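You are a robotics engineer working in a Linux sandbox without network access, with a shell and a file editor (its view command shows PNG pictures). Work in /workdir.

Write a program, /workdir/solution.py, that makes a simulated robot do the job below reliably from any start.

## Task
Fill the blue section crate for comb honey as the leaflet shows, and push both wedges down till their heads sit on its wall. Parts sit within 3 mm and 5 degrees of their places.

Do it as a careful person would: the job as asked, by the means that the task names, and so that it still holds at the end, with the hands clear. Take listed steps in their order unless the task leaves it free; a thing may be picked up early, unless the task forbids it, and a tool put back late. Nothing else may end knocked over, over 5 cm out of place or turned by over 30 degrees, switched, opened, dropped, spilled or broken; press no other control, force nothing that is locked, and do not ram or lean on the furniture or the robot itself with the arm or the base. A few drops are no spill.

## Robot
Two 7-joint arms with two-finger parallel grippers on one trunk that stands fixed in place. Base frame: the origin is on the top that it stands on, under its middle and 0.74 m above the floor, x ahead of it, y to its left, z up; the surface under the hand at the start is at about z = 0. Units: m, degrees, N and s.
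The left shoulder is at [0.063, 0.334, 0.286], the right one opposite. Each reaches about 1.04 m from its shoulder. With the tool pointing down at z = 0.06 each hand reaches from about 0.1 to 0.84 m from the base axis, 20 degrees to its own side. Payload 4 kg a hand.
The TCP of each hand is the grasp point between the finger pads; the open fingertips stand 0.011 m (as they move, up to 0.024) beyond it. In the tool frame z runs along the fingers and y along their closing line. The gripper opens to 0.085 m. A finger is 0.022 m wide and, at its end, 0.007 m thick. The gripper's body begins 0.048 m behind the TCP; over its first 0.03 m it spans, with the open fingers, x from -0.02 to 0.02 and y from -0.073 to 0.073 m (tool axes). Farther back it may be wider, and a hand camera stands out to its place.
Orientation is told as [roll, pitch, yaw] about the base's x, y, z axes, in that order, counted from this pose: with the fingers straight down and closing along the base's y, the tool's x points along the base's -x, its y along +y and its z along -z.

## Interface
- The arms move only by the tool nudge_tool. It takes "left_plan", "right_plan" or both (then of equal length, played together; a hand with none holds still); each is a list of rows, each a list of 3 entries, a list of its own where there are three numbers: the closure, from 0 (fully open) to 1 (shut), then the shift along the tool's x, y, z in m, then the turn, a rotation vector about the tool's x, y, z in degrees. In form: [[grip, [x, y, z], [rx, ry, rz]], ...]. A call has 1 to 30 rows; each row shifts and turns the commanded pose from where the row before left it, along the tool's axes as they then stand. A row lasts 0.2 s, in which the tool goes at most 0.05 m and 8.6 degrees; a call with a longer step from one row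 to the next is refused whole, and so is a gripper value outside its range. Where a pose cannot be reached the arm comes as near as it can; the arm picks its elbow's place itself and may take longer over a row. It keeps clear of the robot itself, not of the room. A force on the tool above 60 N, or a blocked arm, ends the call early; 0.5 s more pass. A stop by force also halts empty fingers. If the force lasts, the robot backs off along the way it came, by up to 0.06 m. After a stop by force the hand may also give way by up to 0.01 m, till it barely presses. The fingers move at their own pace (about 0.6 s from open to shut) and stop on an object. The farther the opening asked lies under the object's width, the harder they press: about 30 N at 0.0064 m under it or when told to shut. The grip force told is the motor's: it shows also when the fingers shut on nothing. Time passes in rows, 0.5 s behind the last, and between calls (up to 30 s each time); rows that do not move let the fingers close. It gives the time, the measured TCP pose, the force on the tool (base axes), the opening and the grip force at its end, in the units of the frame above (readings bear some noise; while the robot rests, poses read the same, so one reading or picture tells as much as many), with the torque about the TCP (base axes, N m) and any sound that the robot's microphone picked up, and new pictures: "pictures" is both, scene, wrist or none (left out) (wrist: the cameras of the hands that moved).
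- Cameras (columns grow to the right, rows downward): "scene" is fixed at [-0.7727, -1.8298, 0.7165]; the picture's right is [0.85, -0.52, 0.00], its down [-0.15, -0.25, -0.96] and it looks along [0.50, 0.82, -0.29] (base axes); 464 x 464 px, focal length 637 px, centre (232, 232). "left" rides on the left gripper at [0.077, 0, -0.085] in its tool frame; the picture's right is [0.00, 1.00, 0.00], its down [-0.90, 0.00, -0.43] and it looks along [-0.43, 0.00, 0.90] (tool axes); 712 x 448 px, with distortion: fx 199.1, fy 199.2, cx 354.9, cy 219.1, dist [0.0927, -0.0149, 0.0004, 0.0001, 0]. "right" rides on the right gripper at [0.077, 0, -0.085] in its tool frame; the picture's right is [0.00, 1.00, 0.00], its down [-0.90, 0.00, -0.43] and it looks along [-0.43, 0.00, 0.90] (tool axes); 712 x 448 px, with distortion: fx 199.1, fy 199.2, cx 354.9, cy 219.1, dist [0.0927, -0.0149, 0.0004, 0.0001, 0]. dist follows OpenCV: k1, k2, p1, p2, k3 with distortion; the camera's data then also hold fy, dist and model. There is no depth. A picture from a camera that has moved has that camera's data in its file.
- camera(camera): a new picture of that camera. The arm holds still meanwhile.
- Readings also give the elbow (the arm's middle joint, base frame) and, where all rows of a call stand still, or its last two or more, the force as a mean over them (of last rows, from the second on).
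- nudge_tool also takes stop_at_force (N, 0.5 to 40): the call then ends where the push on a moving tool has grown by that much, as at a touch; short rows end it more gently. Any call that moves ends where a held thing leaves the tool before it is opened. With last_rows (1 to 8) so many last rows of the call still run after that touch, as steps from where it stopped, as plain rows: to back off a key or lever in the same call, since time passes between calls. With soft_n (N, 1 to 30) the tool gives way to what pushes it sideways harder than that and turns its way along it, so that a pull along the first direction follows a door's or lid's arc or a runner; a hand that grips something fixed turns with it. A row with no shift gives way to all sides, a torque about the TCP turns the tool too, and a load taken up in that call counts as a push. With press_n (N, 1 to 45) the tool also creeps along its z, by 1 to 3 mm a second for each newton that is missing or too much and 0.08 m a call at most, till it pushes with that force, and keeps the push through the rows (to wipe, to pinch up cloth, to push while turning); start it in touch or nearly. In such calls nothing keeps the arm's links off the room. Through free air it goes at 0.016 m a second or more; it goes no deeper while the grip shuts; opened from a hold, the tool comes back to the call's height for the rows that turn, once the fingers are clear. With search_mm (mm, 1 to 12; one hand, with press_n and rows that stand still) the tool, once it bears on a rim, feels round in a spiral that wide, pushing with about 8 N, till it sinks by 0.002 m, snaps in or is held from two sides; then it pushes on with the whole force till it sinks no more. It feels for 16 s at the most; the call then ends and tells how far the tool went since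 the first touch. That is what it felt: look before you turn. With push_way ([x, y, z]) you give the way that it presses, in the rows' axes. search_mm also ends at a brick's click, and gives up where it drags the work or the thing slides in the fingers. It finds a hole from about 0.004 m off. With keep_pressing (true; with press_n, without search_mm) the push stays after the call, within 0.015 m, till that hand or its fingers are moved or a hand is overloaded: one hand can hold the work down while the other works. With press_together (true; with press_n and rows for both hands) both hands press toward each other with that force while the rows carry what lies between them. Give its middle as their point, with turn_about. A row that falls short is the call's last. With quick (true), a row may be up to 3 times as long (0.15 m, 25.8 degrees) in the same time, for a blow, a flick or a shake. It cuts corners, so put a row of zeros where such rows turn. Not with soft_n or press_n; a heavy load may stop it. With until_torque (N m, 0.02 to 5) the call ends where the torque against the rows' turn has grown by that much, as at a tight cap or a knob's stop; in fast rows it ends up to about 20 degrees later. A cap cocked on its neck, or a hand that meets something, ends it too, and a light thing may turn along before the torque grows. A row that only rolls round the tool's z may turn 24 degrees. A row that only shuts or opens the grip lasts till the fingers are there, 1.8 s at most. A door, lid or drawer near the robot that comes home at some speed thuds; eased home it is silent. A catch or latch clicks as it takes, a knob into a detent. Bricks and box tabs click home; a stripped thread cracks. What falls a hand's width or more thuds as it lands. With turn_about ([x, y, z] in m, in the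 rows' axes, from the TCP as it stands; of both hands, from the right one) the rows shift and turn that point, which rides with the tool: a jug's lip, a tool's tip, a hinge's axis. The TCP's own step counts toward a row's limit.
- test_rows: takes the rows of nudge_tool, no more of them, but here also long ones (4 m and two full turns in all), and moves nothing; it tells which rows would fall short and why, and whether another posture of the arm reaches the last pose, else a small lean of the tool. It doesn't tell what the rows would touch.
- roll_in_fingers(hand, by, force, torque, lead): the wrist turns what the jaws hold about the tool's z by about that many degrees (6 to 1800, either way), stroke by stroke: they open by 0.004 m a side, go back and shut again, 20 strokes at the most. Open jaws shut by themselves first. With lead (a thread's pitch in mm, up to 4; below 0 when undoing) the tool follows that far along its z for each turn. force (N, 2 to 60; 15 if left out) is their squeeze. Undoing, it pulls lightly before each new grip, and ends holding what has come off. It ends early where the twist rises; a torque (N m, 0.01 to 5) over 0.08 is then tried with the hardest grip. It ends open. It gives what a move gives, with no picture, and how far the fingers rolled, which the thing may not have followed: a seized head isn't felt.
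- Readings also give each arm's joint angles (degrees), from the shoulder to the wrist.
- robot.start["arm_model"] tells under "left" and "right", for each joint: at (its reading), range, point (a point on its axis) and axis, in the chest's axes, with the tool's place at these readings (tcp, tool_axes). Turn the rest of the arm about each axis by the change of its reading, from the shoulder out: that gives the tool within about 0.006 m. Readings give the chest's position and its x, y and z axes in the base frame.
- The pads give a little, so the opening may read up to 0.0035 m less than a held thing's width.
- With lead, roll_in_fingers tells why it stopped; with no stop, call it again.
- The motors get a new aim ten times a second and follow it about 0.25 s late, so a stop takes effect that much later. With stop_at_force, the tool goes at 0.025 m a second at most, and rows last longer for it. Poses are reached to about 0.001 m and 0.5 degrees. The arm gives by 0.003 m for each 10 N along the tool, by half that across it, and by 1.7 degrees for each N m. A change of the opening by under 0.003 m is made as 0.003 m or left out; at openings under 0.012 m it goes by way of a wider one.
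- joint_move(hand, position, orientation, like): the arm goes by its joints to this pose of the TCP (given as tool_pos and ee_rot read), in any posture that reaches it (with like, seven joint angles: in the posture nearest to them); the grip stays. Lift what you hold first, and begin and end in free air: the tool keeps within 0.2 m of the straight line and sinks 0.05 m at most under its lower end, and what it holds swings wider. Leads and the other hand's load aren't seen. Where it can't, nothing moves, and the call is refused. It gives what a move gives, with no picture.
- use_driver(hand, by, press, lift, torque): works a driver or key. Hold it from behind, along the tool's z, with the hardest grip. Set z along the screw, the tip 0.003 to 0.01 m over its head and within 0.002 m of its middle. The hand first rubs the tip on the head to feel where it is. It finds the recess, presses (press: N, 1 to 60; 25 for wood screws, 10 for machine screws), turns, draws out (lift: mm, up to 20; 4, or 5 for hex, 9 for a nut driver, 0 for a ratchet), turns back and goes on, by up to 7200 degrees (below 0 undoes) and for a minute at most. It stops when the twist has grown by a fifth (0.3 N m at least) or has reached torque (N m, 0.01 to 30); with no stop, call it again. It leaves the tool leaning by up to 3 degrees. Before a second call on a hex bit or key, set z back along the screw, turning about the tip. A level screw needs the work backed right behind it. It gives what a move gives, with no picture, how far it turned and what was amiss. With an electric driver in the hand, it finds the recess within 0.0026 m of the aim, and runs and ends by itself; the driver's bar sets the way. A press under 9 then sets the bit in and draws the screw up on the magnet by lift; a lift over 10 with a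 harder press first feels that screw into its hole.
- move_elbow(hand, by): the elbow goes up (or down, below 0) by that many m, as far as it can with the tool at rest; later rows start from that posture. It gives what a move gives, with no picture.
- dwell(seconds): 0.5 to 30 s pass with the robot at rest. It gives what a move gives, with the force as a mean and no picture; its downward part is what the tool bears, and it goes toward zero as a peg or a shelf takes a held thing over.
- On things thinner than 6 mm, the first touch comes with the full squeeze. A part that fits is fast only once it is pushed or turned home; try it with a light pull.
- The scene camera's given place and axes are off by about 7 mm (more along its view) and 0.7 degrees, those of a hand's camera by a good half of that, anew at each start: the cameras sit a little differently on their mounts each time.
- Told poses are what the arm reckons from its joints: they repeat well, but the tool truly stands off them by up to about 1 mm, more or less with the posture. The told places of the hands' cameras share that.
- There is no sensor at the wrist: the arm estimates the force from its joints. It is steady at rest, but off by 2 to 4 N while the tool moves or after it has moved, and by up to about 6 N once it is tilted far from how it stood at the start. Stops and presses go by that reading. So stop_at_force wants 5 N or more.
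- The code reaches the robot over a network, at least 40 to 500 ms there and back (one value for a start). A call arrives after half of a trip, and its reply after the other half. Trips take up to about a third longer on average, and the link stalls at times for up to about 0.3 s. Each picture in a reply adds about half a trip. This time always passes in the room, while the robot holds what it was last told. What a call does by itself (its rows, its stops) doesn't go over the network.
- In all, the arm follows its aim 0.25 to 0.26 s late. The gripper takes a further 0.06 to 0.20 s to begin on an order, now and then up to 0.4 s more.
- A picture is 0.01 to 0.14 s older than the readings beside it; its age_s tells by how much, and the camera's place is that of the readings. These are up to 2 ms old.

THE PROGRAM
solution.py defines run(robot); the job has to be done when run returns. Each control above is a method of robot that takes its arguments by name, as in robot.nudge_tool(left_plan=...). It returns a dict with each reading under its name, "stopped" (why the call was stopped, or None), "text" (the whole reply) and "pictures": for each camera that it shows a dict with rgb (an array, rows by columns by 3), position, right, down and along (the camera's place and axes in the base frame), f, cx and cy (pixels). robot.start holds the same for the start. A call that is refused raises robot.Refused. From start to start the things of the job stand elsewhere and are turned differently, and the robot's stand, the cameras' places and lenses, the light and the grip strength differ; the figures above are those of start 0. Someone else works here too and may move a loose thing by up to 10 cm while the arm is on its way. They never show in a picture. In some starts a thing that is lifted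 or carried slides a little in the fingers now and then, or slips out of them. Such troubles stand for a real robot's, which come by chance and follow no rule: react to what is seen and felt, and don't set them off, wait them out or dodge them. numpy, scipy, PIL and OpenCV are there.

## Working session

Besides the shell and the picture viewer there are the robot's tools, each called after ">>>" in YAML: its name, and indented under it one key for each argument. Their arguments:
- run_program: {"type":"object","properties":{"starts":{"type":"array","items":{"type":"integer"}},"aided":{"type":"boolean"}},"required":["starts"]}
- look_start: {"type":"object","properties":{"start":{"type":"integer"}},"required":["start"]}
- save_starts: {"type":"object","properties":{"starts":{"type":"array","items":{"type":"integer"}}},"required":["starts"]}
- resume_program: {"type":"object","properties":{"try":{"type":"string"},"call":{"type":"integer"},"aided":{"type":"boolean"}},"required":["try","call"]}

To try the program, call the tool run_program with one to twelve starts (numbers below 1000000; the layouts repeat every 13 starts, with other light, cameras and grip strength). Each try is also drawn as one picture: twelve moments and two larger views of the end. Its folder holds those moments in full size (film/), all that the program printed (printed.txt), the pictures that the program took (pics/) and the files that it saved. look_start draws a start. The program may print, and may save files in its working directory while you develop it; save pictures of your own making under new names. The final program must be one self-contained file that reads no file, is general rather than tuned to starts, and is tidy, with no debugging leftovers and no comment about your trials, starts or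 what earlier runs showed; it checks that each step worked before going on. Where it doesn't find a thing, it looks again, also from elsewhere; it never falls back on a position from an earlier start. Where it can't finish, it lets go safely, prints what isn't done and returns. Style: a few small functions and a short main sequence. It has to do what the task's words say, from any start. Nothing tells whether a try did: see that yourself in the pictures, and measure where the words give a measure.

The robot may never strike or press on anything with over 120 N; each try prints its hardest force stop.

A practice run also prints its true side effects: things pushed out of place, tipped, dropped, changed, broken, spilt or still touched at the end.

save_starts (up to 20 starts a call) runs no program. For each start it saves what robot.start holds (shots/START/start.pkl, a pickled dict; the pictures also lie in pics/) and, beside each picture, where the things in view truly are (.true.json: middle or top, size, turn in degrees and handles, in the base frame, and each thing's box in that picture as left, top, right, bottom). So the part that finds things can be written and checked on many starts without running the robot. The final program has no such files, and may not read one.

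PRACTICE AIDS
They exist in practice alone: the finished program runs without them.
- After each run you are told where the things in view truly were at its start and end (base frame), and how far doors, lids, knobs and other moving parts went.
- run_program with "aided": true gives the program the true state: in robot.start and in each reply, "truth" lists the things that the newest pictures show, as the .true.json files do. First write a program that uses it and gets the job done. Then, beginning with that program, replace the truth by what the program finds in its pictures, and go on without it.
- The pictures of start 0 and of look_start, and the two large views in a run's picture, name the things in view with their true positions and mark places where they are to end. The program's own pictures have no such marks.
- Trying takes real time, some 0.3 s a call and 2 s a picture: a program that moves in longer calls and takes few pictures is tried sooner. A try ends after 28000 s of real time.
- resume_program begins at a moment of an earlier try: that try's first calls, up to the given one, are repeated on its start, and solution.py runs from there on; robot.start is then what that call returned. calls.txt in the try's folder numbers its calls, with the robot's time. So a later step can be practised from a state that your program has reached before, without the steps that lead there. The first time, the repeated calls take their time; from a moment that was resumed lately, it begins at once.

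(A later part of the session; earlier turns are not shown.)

```bash
cd /workdir; wc -l src/*.py; cat src/a_geometry.py src/b_parts.py src/c_arms.py
```

```text
  140 src/a_geometry.py
   35 src/b_parts.py
  135 src/c_arms.py
  113 src/d_pictures.py
  118 src/e_fitting.py
   62 src/ea_finding.py
  251 src/f_robot.py
  160 src/g_planning.py
  178 src/h_job.py
 1192 total
"""Fills the section crate as its leaflet shows: separator, back row, front row, follower, wedges."""
from dataclasses import dataclass
from functools import lru_cache
from itertools import islice, permutations, product

import cv2
import numpy as np
from scipy import ndimage
from scipy.spatial.transform import Rotation

MM = 0.001
HANDS = ("left", "right")
UP = np.array([0.0, 0.0, 1.0])
DOWN = np.diag([-1.0, 1.0, -1.0, 1.0])
inv = np.linalg.inv


class Trouble(Exception):
    """A step did not work."""


# ---------------------------------------------------------------- geometry

def pose(x=0.0, y=0.0, z=0.0, roll=0.0, pitch=0.0, yaw=0.0):
    T = np.eye(4)
    T[:3, :3] = Rotation.from_euler("xyz", [roll, pitch, yaw], degrees=True).as_matrix()
    T[:3, 3] = x, y, z
    return T


def twist(v):
    """The pose made of a shift v[:3] and a rotation vector v[3:]."""
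    T = np.eye(4)
    T[:3, :3] = cv2.Rodrigues(np.array(v[3:], float))[0]
    T[:3, 3] = v[:3]
    return T


def between(A, B):
    """Shift and rotation vector from pose A to pose B, in A's axes."""
    D = inv(A) @ B
    return np.r_[D[:3, 3], Rotation.from_matrix(D[:3, :3]).as_rotvec()]


def apart(A, B):
    """Distance and angle in degrees between two poses."""
    v = between(A, B)
    return np.array([norm(v[:3]), np.degrees(norm(v[3:]))])


def apply(T, points):
    return points @ np.swapaxes(T[..., :3, :3], -1, -2) + T[..., None, :3, 3]


def raised(T, height):
    return pose(z=height) @ T


def aligned(T, direction, pivot):
    """T, turned about a point till its axis that is nearest to the direction lies along it."""
    axes = np.c_[T[:3, :3], -T[:3, :3]]
    return pose(*pivot) @ twist(np.r_[0, 0, 0, np.cross(axes[:, (direction @ axes).argmax()], direction)]) @ pose(*-pivot) @ T


def norm(v):
    return np.linalg.norm(v, axis=-1)


def unit(v):
    return v / np.maximum(norm(v), 1e-12)[..., None]


def rod_distance(points, a, b, radius):
    along = b - a
    t = np.clip(((points - a) * along).sum(-1) / (along * along).sum(-1), 0, 1)
    return norm(points - a - t[..., None] * along) - radius


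def block(x, y, z, top_x=None, top_y=None):
    """The corners of a box from three ranges in mm; its top may span other ranges than its foot."""
    levels = (z[0], x, y), (z[1], top_x or x, top_y or y)
    return np.array([[a, b, c] for c, xs, ys in levels for a in xs for b in ys]) * MM


def mirrored(blocks, axis):
    return blocks + [b * (1 - 2 * np.eye(3)[axis]) for b in blocks]


class Solid:
    """A union of blocks."""

    def __init__(self, blocks):
        self.corners = np.array(blocks)
        a, b, c = (self.corners[:, i] for i in ([0, 4, 0, 2, 0, 1], [1, 5, 1, 3, 2, 3], [2, 6, 4, 6, 4, 5]))
        normals = unit(np.cross(b - a, c - a))
        self.normals = normals * np.sign((normals * (a - self.corners.mean(1, keepdims=True))).sum(-1))[..., None]
        self.offsets = (self.normals * a).sum(-1)
        self.low, self.high = self.corners.min((0, 1)), self.corners.max((0, 1))
        self.middle, self.radius = (self.low + self.high) / 2, norm(self.high - self.low) / 2

    def distance(self, points):
        """Distance of points from the nearest block's outermost face; below 0 inside."""
        return (np.tensordot(points, self.normals, (-1, -1)) - self.offsets).max(-1).min(-1)

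    def blocks_way(self, eye, points):
        """Whether the straight way from the eye to each point leads through the solid."""
        outside, rate = self.normals @ eye - self.offsets, np.tensordot(points - eye, self.normals, (-1, -1))
        cross = -outside / np.where(rate == 0, 1e-12, rate)
        return (np.where(rate < 0, cross, 0).max(-1).clip(0) < np.where(rate < 0, 1, cross).min(-1).clip(None, 1)).any(-1)

    @lru_cache
    def edges(self, step):
        """Points on the blocks' edges and the edges' directions."""
        points, directions = [], []
        for corners, i, bit in product(self.corners, range(8), (1, 2, 4)):
            if not i & bit:
                along = corners[i + bit] - corners[i]
                count = int(norm(along) / step) + 1
                points += [corners[i] + k * along for k in (np.arange(count) + 0.5) / count]
                directions += [unit(along)] * count
        return np.array(points), np.array(directions)

    @lru_cache
    def creases(self, step):
        """The edge points at which the solid's surface bends, with their directions."""
        points, directions = self.edges(step)
        u, v = (np.eye(3)[(np.abs(directions).argmax(1) + k) % 3] * 0.3 * MM for k in (1, 2))
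        filled = sum(self.distance(points + a * u + b * v) < 0 for a, b in product((-1, 1), repeat=2))
        return points[filled % 2 == 1], directions[filled % 2 == 1]

    @lru_cache
    def surface(self, step):
        """Points spread over the faces and corners."""
        points = []
        for c in self.corners:
            shares = [np.linspace(0, 1, int(norm(c[bit] - c[0]) / step) + 2) for bit in (4, 2, 1)]
            k = np.array([k for k in product(*shares) if 0 in k or 1 in k])
            points.append(np.einsum("ni,nj,nk->nijk", *np.stack([1 - k.T, k.T], -1)).reshape(-1, 8) @ c)
        points = np.vstack(points)
        return points[self.distance(points) > -0.1 * MM]

# ---------------------------------------------------------------- the parts
# Each has its origin in the middle of its foot, x along its length and z up.

BENCH_WIDTH, LEAFLET_FOOT, LEAFLET_HEIGHT = 0.70, 0.26, 0.27
SHAPES = {
    "crate": Solid(
        mirrored([block((-114, 114), (61.5, 66.5), (0, 75))], 1)
        + [block((-94, 94), y, (0, 5)) for y in ((-61.5, -36.3), (-27.4, 7.3), (16, 48.1), (57, 61.5))]
        + [block((-14.5, 14.5), (-61.5, 61.5), (0, 5))]
        + mirrored([block((109, 114), (-61.5, 9.1), (0, 75)), block((109, 114), (12.8, 61.5), (0, 75)),
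                    block((109, 114), (9.1, 12.8), (0, 25)), block((94, 109), (-61.5, 61.5), (0, 5)),
                    block((46, 52), (-61.5, -56.5), (30, 75)), block((78, 84), (-61.5, -56.5), (30, 75))], 0)),
    "section": Solid(
        [block((-54, 54), (-24, 24), z) for z in ((0, 3), (105, 108))] + [block((-51, 51), (-0.5, 0.5), (3, 105))]
        + mirrored([block((51, 54), (-24, 24), (3, 105))], 0)),
    "separator": Solid(
        [block((-108, 108), (-1.5, 1.5), (0, 11.5))]
        + [block(x, (-1.5, 1.5), (11.5, 74)) for x in ((-118, -94), (-14, 14), (94, 118))]
        + [block(x, (-1.5, 1.5), z) for x in ((-94, -14), (14, 94)) for z in ((11.5, 18), (22, 34), (38, 50), (54, 74))]),
    "follower": Solid([block((-108, 108), (-5, 5), (0, 85)), block((-30, 30), (-5, 5), (85, 135), top_x=(-24, 24))]),
    "wedge": Solid([block((-12, 12), (-2, 3), (0, 52), top_y=(-2, 10)), block((-12, 12), (-10, 10), (52, 82))]),
    "wedge rack": Solid([block((-65, 65), (-30, 30), (0, 10))] + mirrored([block((15, 55), (-15, 15), (10, 60))], 0)),
    "open pads": Solid(mirrored([block((-11, 11), (42.6, 49), (-26.4, 10))], 1)),
}


@dataclass(eq=False)
class Thing:
    kind: str
    pose: np.ndarray

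    @property
    def shape(self):
        return SHAPES[self.kind]

# ---------------------------------------------------------------- the arms' shape and reach

SHOULDER = {"left": np.array([0.06, 0.33, 0.2857]), "right": np.array([0.06, -0.33, 0.2857])}
JOINT_SIGN = {"left": np.array([-1, 1, 1, 1, 1, 1, 1]), "right": np.array([1, 1, -1, 1, -1, 1, -1])}
UPPER_ARM, FOREARM, HAND_LENGTH, LINK_RADIUS = 0.4208, 0.3144, 0.3095, 0.047
JOINT_RANGE = np.array([[-175, -126, -175, 2, -175, -117, -175], [175, 126, 175, 145, 175, 117, 175]])
FLANGE = np.diag([-1.0, -1.0, 1.0])
FULL_OPENING = 0.085
MAST = [((0, 0, 0), (0, 0, 0.03), 0.05), ((0.025, 0, 0.085), (-0.09, 0, 0.085), 0.033),
        ((-0.005, 0, 0.1), (-0.14, 0, 0.76), 0.022), ((-0.14, -0.03, 0.85), (-0.14, 0.03, 0.85), 0.07)]


def fingertip(opening):
    """How far the fingertips stand beyond the TCP."""
    return np.interp(opening, [0, 0.024, 0.048, 0.06, 0.085], [0.024, 0.0235, 0.021, 0.019, 0.0115])


@lru_cache
def fingers(opening):
    """Pads, knuckles, links and palm in the tool's axes."""
    w, t = opening / 2 / MM, fingertip(opening) / MM
    bend = np.interp(opening, [0, 0.06, 0.085], [-62, -80, -88])
    finger = [block((-11, 11), (w, w + 6.5), (t - 38, t)), block((-8, 8), (w + 6.5, w + 13), (t - 38, t - 5)),
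              block((-14, 14), (w, w + 30), (t - 52, t - 39)),
              block((-14, 14), (50, 69), (bend - 7, t - 48), top_y=(w + 15, w + 31)),
              block((-19.5, 19.5), (6, 20), (-60, t - 38), top_y=(w, w + 13))]
    return Solid(mirrored(finger, 1) + [block((-20, 20), (-32, 32), (-80, -48)), block((-32, 32), (-42, 42), (-100, -72))])


WRIST = Solid([block((-34, 34), (-34, 34), (-190, -100)), block((62, 104), (-16, 16), (-114, -66)),
               block((34, 86), (-46, 46), (-178, -150)), block((-62, -34), (-18, 18), (-122, -84))])


def hand_points(opening, step=0.02):
    return np.vstack([fingers(round(opening, 3)).surface(step), WRIST.surface(max(2 * step, 0.015))])


def turn(axis, angles):
    return Rotation.from_rotvec(np.outer(angles, np.eye(3)["xyz".index(axis)])).as_matrix()


def links(hand, joints):
    """Elbows, wrists and tool poses for rows of joint angles."""
    a = np.radians(np.atleast_2d(joints) * JOINT_SIGN[hand]).T
    R = turn("z", a[0]) @ turn("y", a[1])
    elbow = SHOULDER[hand] + UPPER_ARM * R[:, :, 2]
    R = R @ turn("z", a[2]) @ turn("y", a[3])
    wrist = elbow + FOREARM * R[:, :, 2]
    R = R @ turn("z", a[4]) @ turn("y", a[5]) @ turn("z", a[6]) @ FLANGE
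    T = np.tile(np.eye(4), (len(R), 1, 1))
    T[:, :3, :3], T[:, :3, 3] = R, wrist + HAND_LENGTH * R[:, :, 2]
    return elbow, wrist, T


def posture(hand, tools, swivel=0.0):
    """Elbow-up joint angles for tool poses, NaN where they are out of reach."""
    tools = np.reshape(tools, (-1, 4, 4))
    reach = tools[:, :3, 3] - HAND_LENGTH * tools[:, :3, 2] - SHOULDER[hand]
    length = norm(reach)[:, None]
    along = reach / length
    side = np.cross([0, 0, 1], along)
    side /= norm(side)[:, None]
    out = np.cos(np.radians(swivel)) * np.cross(along, side) + np.sin(np.radians(swivel)) * side
    cos = (UPPER_ARM ** 2 + length ** 2 - FOREARM ** 2) / (2 * UPPER_ARM * length)
    reached, cos = cos[:, 0] < 1, np.minimum(cos, 1)
    upper = cos * along + np.sqrt(1 - cos ** 2) * out
    lean = np.where((upper * along)[:, :2].sum(1) < 0, -1, 1)
    a1, a2 = np.arctan2(lean * upper[:, 1], lean * upper[:, 0]), lean * np.arccos(np.clip(upper[:, 2], -1, 1))
    R = turn("z", a1) @ turn("y", a2)
    fore = np.einsum("nji,nj->ni", R, reach - UPPER_ARM * upper)
    a3, a4 = np.arctan2(fore[:, 1], fore[:, 0]), np.arctan2(norm(fore[:, :2]), fore[:, 2])
    M = np.swapaxes(R @ turn("z", a3) @ turn("y", a4), 1, 2) @ tools[:, :3, :3] @ FLANGE
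    a5, a6 = np.arctan2(M[:, 1, 2], M[:, 0, 2]), np.arccos(np.clip(M[:, 2, 2], -1, 1))
    joints = np.degrees(np.c_[a1, a2, a3, a4, a5, a6, np.arctan2(M[:, 2, 1], -M[:, 2, 0])]) * JOINT_SIGN[hand]
    return np.where(reached[:, None], joints, np.nan)


def joint_room(joints):
    """Degrees left to the nearest joint limit; a stretched elbow counts as one."""
    room = np.minimum(joints - JOINT_RANGE[0], JOINT_RANGE[1] - joints)
    room[..., 3] = np.minimum(room[..., 3], (joints[..., 3] - 10) / 2)
    return np.nan_to_num(room.min(-1), nan=-90)


def arm_rods(hand, joints):
    (elbow,), (wrist,), (T,) = links(hand, joints)
    a, b, c, d, e = apply(T, np.array([[0, 0, -0.08], [0, 0.04, -0.05], [0, -0.04, -0.05], [0.08, 0, -0.09], [0.06, 0, -0.16]]))
    return [(SHOULDER[hand], elbow, LINK_RADIUS), (elbow, wrist, LINK_RADIUS), (wrist, a, LINK_RADIUS),
            (b, c, 0.06), (d, e, 0.04)]


def other(hand):
    return HANDS[hand == "left"]


@dataclass
class Room:
    """What an arm has to keep clear of."""
    wall: np.ndarray
    things: list
    other_arm: np.ndarray

    def robot_gap(self, hand, joints, points):
        """For each posture, the distance of arm, hand and load from the rest of the robot and the wall."""
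        elbow, wrist, T = links(hand, joints)
        shoulder = SHOULDER[hand] + 0 * elbow
        k = np.linspace(0, 1, 7)[:, None, None]
        upper, fore, neck = (np.swapaxes(a + k * (b - a), 0, 1) for a, b in
                             ((shoulder + 0.3 * (elbow - shoulder), elbow), (elbow, wrist), (wrist, wrist + 0.13 * T[:, :3, 2])))
        cloud = np.concatenate([upper, fore, neck, apply(T, points)], 1)
        radius = np.where(np.arange(cloud.shape[1]) < 21, LINK_RADIUS, 0)
        foot = np.array([1, 1, 0])
        gap = self.wall[2] - cloud[..., :2] @ self.wall[:2]
        far = SHOULDER[other(hand)]
        for a, b, r in MAST + arm_rods(other(hand), self.other_arm) + [(far * foot, far, LINK_RADIUS + 0.005)]:
            gap = np.minimum(gap, rod_distance(cloud, np.array(a), np.array(b), r))
        own = np.minimum(rod_distance(cloud[:, 14:], SHOULDER[hand] * foot, SHOULDER[hand], LINK_RADIUS + 0.005),
                         rod_distance(cloud[:, 14:], shoulder[:, None], elbow[:, None], LINK_RADIUS))
        gap[:, 14:] = np.minimum(gap[:, 14:], own)
        return (gap - radius).min(1)

    def thing_gap(self, tools, points):
        """For each tool pose, the distance of points that ride on it from the bench and what stands there."""
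        cloud = apply(np.reshape(tools, (-1, 4, 4)), points)
        before_leaflets = self.wall[2] - LEAFLET_FOOT - cloud[..., :2] @ self.wall[:2]
        gap = np.maximum(cloud[..., 2] - LEAFLET_HEIGHT, 0.81 * before_leaflets + 0.59 * cloud[..., 2])
        gap = np.minimum(gap + 0.02 * (cloud[..., 2] < 0.14), cloud[..., 2]).min(1)
        for thing in self.things:
            local = apply(inv(thing.pose), cloud)
            near = (np.maximum(thing.shape.low - local, local - thing.shape.high) < 0.04).all(-1)
            distance = np.ones(near.shape)
            distance[near] = thing.shape.distance(local[near])
            gap = np.minimum(gap, distance.min(1))
        return gap
```

```bash
cd /workdir; cat src/d_pictures.py src/e_fitting.py src/ea_finding.py
```

```text
# ---------------------------------------------------------------- pictures

def ramp(x, low, high):
    return np.clip((x - low) / (high - low), 0, 1)


def colour_maps(rgb):
    """How much each pixel looks like each material, from 0 to 1."""
    r, g, b = np.log(cv2.GaussianBlur(rgb, (0, 0), 0.7) + 6).transpose(2, 0, 1)
    u, v, light = r - g, b - g, np.maximum(r, g)
    lit = ramp(np.maximum(light, b), 3.2, 3.6)
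    bench = ramp(u, 0.04, 0) * ramp(u, -0.36, -0.28) * ramp(v, -0.03, -0.08) * ramp(v, -0.42, -0.34) * lit
    maps = {"bench": bench * ramp(light, 5.45, 5.35),
            "wood": ramp(u, 0.12, 0.2) * ramp(u, 0.5, 0.42) * ramp(v, -0.3, -0.42) * lit,
            "floor": ramp(u, 0.05, 0.1) * ramp(u, 0.34, 0.28) * ramp(v, -0.32, -0.26) * ramp(light, 5.2, 5.0) * lit,
            "blue": ramp(u, -0.1, -0.25) * ramp(v, 0.08, 0.22),
            "pale": ramp(light, 5.05, 5.35) * ramp(u, -0.14, -0.08) * ramp(u, 0.24, 0.16) * ramp(v, -0.45, -0.35),
            "green": ramp(u, -0.1, -0.25) * ramp(v, -0.36, -0.48),
            "orange": ramp(u, 0.36, 0.48) * ramp(v, -0.25, -0.38),
            "brown": ramp(u, 0.18, 0.26) * ramp(v, -0.25, -0.36)}
    return maps


class Lens:
    """A camera's projection."""

    def __init__(self, picture):
        self.focal = np.array([picture["f"], picture.get("fy", picture["f"])])
        self.centre = np.array([picture["cx"], picture["cy"]]) - 0.5
        self.distortion = np.array(picture.get("dist", np.zeros(5)), float)
        self.size = picture["rgb"].shape[1::-1]
        coarse = np.stack(np.meshgrid(*(np.arange(1.5, n, 4) for n in self.size)), -1)
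        flat = cv2.undistortPoints(((coarse - self.centre) / self.focal).reshape(-1, 1, 2), np.eye(3), self.distortion)
        self.rays = unit(np.dstack([flat.reshape(coarse.shape), np.ones(coarse.shape[:2])]))

    def pixels(self, local):
        """Pixels of points given in the camera's axes; far off the picture where they are not in front."""
        x, y = np.moveaxis(local[..., :2] / np.maximum(local[..., 2:], 1e-4), -1, 0)
        k1, k2, p1, p2 = self.distortion[:4]
        r = x * x + y * y
        gain = 1 + k1 * r + k2 * r * r
        bent = np.stack([x * gain + 2 * p1 * x * y + p2 * (r + 2 * x * x), y * gain + 2 * p2 * x * y + p1 * (r + 2 * y * y)], -1)
        return np.where((r < 4.5)[..., None], bent * self.focal + self.centre, -1000)


def told_frame(picture):
    frame = np.eye(4)
    frame[:3] = np.array([picture[k] for k in ("right", "down", "along", "position")]).T
    frame[:3, :3] = Rotation.from_matrix(frame[:3, :3]).as_matrix()
    return frame


class Camera:
    """A camera and where it sits: in its hand's tool axes, or in the room."""

    def __init__(self, picture, carrier):
        self.lens, self.mount = Lens(picture), inv(carrier) @ told_frame(picture)


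class View:
    """A picture, where it was taken from, and which of its pixels the robot doesn't cover."""

    def __init__(self, camera, rgb, carrier, rods=(), own_hand=None, other_hands=()):
        self.camera, self.lens, self.carrier, self.other_hands = camera, camera.lens, carrier, list(other_hands)
        self.rgb = rgb.astype(np.float32)
        self.maps = colour_maps(self.rgb)
        rays = self.lens.rays.reshape(-1, 3)
        covered = own_hand.blocks_way(camera.mount[:3, 3], apply(camera.mount, rays)) if own_hand else np.zeros(len(rays), bool)
        for a, b, radius in rods:
            balls = apply(inv(self.frame), np.linspace(a, b, int(2 * norm(np.subtract(a, b)) / radius) + 2))
            along = (rays @ balls.T).clip(0)
            covered |= (norm(balls) ** 2 - along ** 2 < radius ** 2).any(1)
        free = cv2.erode((~covered).reshape(self.lens.rays.shape[:2]).astype(np.float32), np.ones((3, 3)))
        self.free = cv2.resize(free, self.lens.size)

    @property
    def frame(self):
        return self.carrier @ self.camera.mount

    def project(self, points):
        return self.lens.pixels(apply(inv(self.frame), points))


def sample(image, pixels):
    """Picture values at a two-dimensional array of pixels; 0 outside."""
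    return cv2.remap(image, pixels.astype(np.float32), None, cv2.INTER_LINEAR)


def plane(z, step, centre=(0.3, 0.0), half=(0.7, 1.1)):
    x, y = (np.arange(c - h, c + h, step) for c, h in zip(centre, half))
    return np.stack(np.broadcast_arrays(x[:, None], y[None, :], z), -1)


def find_wall(views):
    """The wall behind the bench, as its outward normal (x, y) and its distance from the origin."""
    grid = plane(0.0, 0.012)
    seen = {name: np.max([sample(v.maps[name], v.project(grid)) for v in views], 0) > 0.7 for name in ("bench", "wood", "floor")}
    bench = ndimage.binary_opening(seen["bench"], np.ones((2, 2)))
    cells = [grid[mask][:, :2] for mask in (bench, seen["wood"] & ~bench, seen["floor"] & ~bench)]
    in_room = np.array([v.frame[:2, 3] for v in views] + [s[:2] for s in SHOULDER.values()])
    bins, width, wide, narrow = np.arange(-1.6, 1.6, 0.005), round(BENCH_WIDTH / 0.005), 40, 6
    front = np.arange(wide, len(bins) - width - wide)
    back, best = front + width, []
    for angle in np.radians(np.arange(0, 360, 1.0)):
        normal = np.array([np.cos(angle), np.sin(angle)])
        b, w, f = (np.r_[0, np.cumsum(np.histogram(c @ normal, bins)[0])] for c in cells)
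        edge = b - w - f
        sharp = sum(s * (edge[i + narrow] - 2 * edge[i] + edge[i - narrow]) for s, i in ((1, front), (-1, back)))
        sides = w[back + wide] - w[back] + f[front] - f[front - wide] - f[back + wide] + f[back]
        score = (2 * (b[back] - b[front]) + 4 * sharp + sides) * (bins[back] > (in_room @ normal).max() + 0.05)
        best.append((score.max(), *normal, bins[back[score.argmax()]]))
    return np.array(max(best)[1:])

# ---------------------------------------------------------------- fitting shapes to pictures

def slack(x, y, z, roll, pitch, yaw):
    """How far a pose is likely to be off, from mm and degrees."""
    return np.r_[np.array([x, y, z]) * MM, np.radians([roll, pitch, yaw])]


STANDING, SEATED, FIXED = slack(20, 20, 1, 0.2, 0.2, 10), slack(2, 2, 2, 1, 0.5, 1), slack(*[0.001] * 6)
RAW_MOUNT, TURNED_MOUNT = slack(4, 4, 4, 0.4, 0.4, 0.4), slack(0.2, 0.2, 0.2, 0.4, 0.4, 0.4)
KNOWN_MOUNT, OTHER_ARM = slack(0.2, 0.2, 0.2, 0.12, 0.12, 0.12), slack(0.8, 0.8, 0.8, 0.15, 0.15, 0.15)
BLURS = (5, 2.5, 1.3, 0.8)


def in_sight(view, points, things):
    """Which of the points the view shows, with these things about."""
    eye = view.frame[:3, 3]
    shown = sample(view.free, view.project(points)[None])[0] > 0.99
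    points = points + 0.6 * MM * unit(eye - points)
    for shape, T in [(thing.shape, thing.pose) for thing in things] + view.other_hands:
        near = shown & (rod_distance(apply(T, shape.middle[None]), eye, points, shape.radius) < 0)
        shown[near] = ~shape.blocks_way(apply(inv(T), eye[None])[0], apply(inv(T), points[near]))
    return shown


class Trace:
    """The picture's edges across a thing's own, and how the thing's move there as it or the camera moves."""

    def __init__(self, view, thing, things, reach):
        self.view, self.thing = view, thing
        to_camera = inv(view.frame) @ thing.pose
        distance = norm(apply(to_camera, thing.shape.middle[None])[0])
        points, directions = thing.shape.creases(0.003 if distance < 1.3 * view.lens.focal[0] * MM else 0.006)
        grazed = thing.shape.distance(points + 0.006 * unit(inv(to_camera)[:3, 3] - points)) < 0.6 * MM
        shown = in_sight(view, apply(thing.pose, points), things) & ~grazed
        self.points, self.directions = points[shown], directions[shown]
        self.count = len(self.points)
        if not self.count:
            return
        local = apply(to_camera, self.points)
        self.pixels = view.lens.pixels(local)
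        flow = np.stack([view.lens.pixels(local + 1e-5 * axis) - self.pixels for axis in np.eye(3)], -1) / 1e-5
        along = np.einsum("nij,nj->ni", flow, self.directions @ to_camera[:3, :3].T)
        self.weight = np.minimum(norm(along) * 0.002, 1)
        along = unit(along)
        self.across = along[:, ::-1] * (1, -1)
        rate = np.einsum("ni,nij->nj", self.across, flow)
        own, carried = rate @ to_camera[:3, :3], -rate @ view.camera.mount[:3, :3].T
        self.rates = np.c_[own, np.cross(self.points, own), carried, np.cross(apply(view.camera.mount, local), carried)]
        steps = np.arange(-reach - 1, reach + 1.1, 0.5)
        line = self.pixels[:, None] + steps[:, None] * self.across[:, None]
        strip = np.mean([sample(view.rgb, line + k * along[:, None]) for k in (-2, -1, 0, 1, 2)], 0)
        change = norm(strip[:, 2:] - strip[:, :-2])
        before, here, after = change[:, :-2], change[:, 1:-1], change[:, 2:]
        contrast = here / (norm(strip[:, 2:-2]) + 60)
        self.strength = ((here > before) & (here >= after)) * ramp(contrast, 0.015, 0.08)
        self.offsets = steps[2:-2] + 0.25 * (after - before) / np.maximum(2 * here - before - after, 1e-6)

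    def pull(self, motion, blur):
        """For each point, how far across its edge seems to lie, and how surely."""
        fits = self.strength * np.exp(-0.5 * ((self.offsets - (self.rates @ motion)[:, None]) / blur) ** 2)
        total = fits.sum(1)
        return (fits * self.offsets).sum(1) / (total + 1e-9), total / (total + 0.15) * self.weight


def fit(views, slacks, others=(), mount_slack=KNOWN_MOUNT, blurs=BLURS):
    """Moves the things in slacks, and the cameras on their mounts, till their edges lie on those in the views."""
    things, cameras = list(slacks), list(dict.fromkeys(view.camera for view in views))
    stiffness = np.concatenate([*slacks.values(), *[mount_slack] * len(cameras)]) ** -2
    moved = np.zeros(len(stiffness))
    for blur in blurs:
        traces = [Trace(view, thing, [*things, *others], round(2.5 * blur) + 1) for view in views for thing in things]
        traces = [t for t in traces if t.count]
        columns = [np.r_[6 * things.index(t.thing) + np.arange(6), 6 * (len(things) + cameras.index(t.view.camera)) + np.arange(6)]
                   for t in traces]
        motion = 0 * moved
        for share in np.linspace(1, 0.6, 8):
            matrix, push = np.diag(stiffness), -stiffness * moved
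            for trace, own in zip(traces, columns):
                offset, sure = trace.pull(motion[own], blur * share)
                weighted = trace.rates.T * sure / (0.6 + blur * share) ** 2
                matrix[np.ix_(own, own)] += weighted @ trace.rates
                push[own] += weighted @ offset
            motion = np.linalg.solve(matrix, push)
        moved += motion
        steps = [twist(v) for v in motion.reshape(-1, 6)]
        for thing, step in zip(things, steps):
            thing.pose = thing.pose @ step
        for camera, step in zip(cameras, steps[len(things):]):
            camera.mount = step @ camera.mount


def support(views, thing, others):
    """The share of a thing's edges in view that the pictures show, and how many points tell so."""
    traces = [Trace(view, thing, [thing, *others], 2) for view in views]
    found, count = (sum(values) for values in zip((0, 0), *[(t.pull(np.zeros(12), 0.5)[1].sum(), t.weight.sum()) for t in traces if t.count]))
    return found / (count + 5), count


def examine(views, slacks, others, mount_slack=KNOWN_MOUNT, blurs=BLURS):
    """Fits the things and tells each one's support. The cameras' mounts stay as they were."""
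    mounts = {view.camera: view.camera.mount for view in views}
    fit(views, slacks, others, mount_slack, blurs)
    shares = [support(views, thing, [t for t in (*slacks, *others) if t is not thing])[0] for thing in slacks]
    for camera, mount in mounts.items():
        camera.mount = mount
    return shares


def calibrate(camera, views):
    """Corrects where a hand's camera sits, by the open fingers' pads in its pictures."""
    view = View(camera, np.mean([v.rgb for v in views if v.camera is camera], 0), np.eye(4))
    pads, told, tried = Thing("open pads", np.eye(4)), camera.mount, []
    for shift in product((-0.004, 0, 0.004), repeat=3):
        camera.mount = pose(*shift) @ told
        fit([view], {pads: FIXED}, (), RAW_MOUNT, (8, *BLURS))
        tried.append((support([view], pads, ())[0], camera.mount))
    camera.mount = max(tried, key=lambda entry: entry[0])[1]

# ---------------------------------------------------------------- finding things

GRID, SEEN = 0.004, 0.5
# The material a thing is told by, the height of its foot, and the height above that at which it shows best.
SIGNS = {"crate": ("blue", 0, 0.05), "section": ("pale", 0, 0.107), "separator": ("orange", 0.01, 0.06),
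         "follower": ("green", 0.01, 0.07), "wedge": ("orange", 0.01, 0.078), "wedge rack": ("brown", 0, 0.008)}


def slice_map(views, material, grid):
    """How much the views agree that there is this material at each point of the grid."""
    seen, total = 0, 0.2
    for view in views:
        pixels = view.project(grid)
        weight = sample(view.free, pixels) * np.minimum(1, view.lens.focal[0] * 2 * MM / norm(grid - view.frame[:3, 3])) ** 2
        seen, total = seen + weight * sample(view.maps[material], pixels), total + weight
    return (seen / total).astype(np.float32)


def candidates(views, kind, wall, centre, radius):
    """Poses at which the colours suggest a thing of this kind, the likeliest first."""
    material, foot, height = SIGNS[kind]
    shape = SHAPES[kind]
    grid = plane(foot + height, GRID, centre, (radius + 0.13,) * 2)
    evidence = slice_map(views, material, grid)
    reach = GRID * (int(shape.high[0] / GRID) + 14.5)
    scores, yaws = [], np.arange(0, 180, 5)
    for yaw in yaws:
        distance = shape.distance(apply(pose(yaw=-yaw), plane(height, GRID, (GRID / 2,) * 2, (reach,) * 2)) * (1, 1, 0) + (0, 0, height))
        inside, around = ramp(distance, GRID, 0), ramp(distance, 0.006, 0.012) * (distance < 0.03)
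        scores.append(cv2.filter2D(evidence, -1, inside / inside.sum() - 0.7 * around / around.sum()))
    depth = wall[2] - grid[..., :2] @ wall[:2]
    best = np.max(scores, 0) * (depth > LEAFLET_FOOT - 0.08) * (depth < BENCH_WIDTH + 0.03) * (norm(grid[..., :2] - centre) < radius)
    peaks = np.argwhere((best == ndimage.maximum_filter(best, 9)) & (best > 0.05))
    for i, j in sorted(peaks, key=lambda cell: -best[tuple(cell)]):
        yield pose(*grid[i, j, :2], foot, yaw=yaws[np.argmax([s[i, j] for s in scores])])


def find(views, kind, count, others, wall, centre, radius, mount_slack=KNOWN_MOUNT):
    """Up to so many more things of this kind round a centre, whose edges the views show."""
    tried = []
    for guess in islice(candidates(views, kind, wall, centre, radius), count + 3 + sum(t.kind == kind for t in others)):
        for flip in (0, 180) if kind == "crate" else (0,):
            thing = Thing(kind, guess @ pose(yaw=flip))
            if not any(t.kind == kind and apart(t.pose, guess)[0] < 0.03 for t in others):
                tried.append((*examine(views, {thing: STANDING}, others, mount_slack), thing))
    found = []
    for share, thing in sorted(tried, key=lambda entry: -entry[0]):
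        if share > SEEN and not any(t.kind == kind and apart(t.pose, thing.pose)[0] < 0.03 for t in [*others, *found]):
            found.append(thing)
    return found[:count]


def wedges_in(rack, views, others):
    """The wedges that stand in the rack. Their heads sit off its middle, away from the side that overhangs."""
    wedges = [Thing("wedge", rack.pose @ pose(x, 0, 0.01)) for x in (-0.035, 0.035)]
    shares = examine(views, {rack: STANDING, **dict.fromkeys(wedges, STANDING)}, others)
    wedges = [wedge for wedge, share in zip(wedges, shares[1:]) if share > SEEN]
    if sum(between(rack.pose, wedge.pose)[1] for wedge in wedges) < 0:
        for wedge in wedges:
            wedge.pose = wedge.pose @ pose(yaw=180)
    return wedges
```

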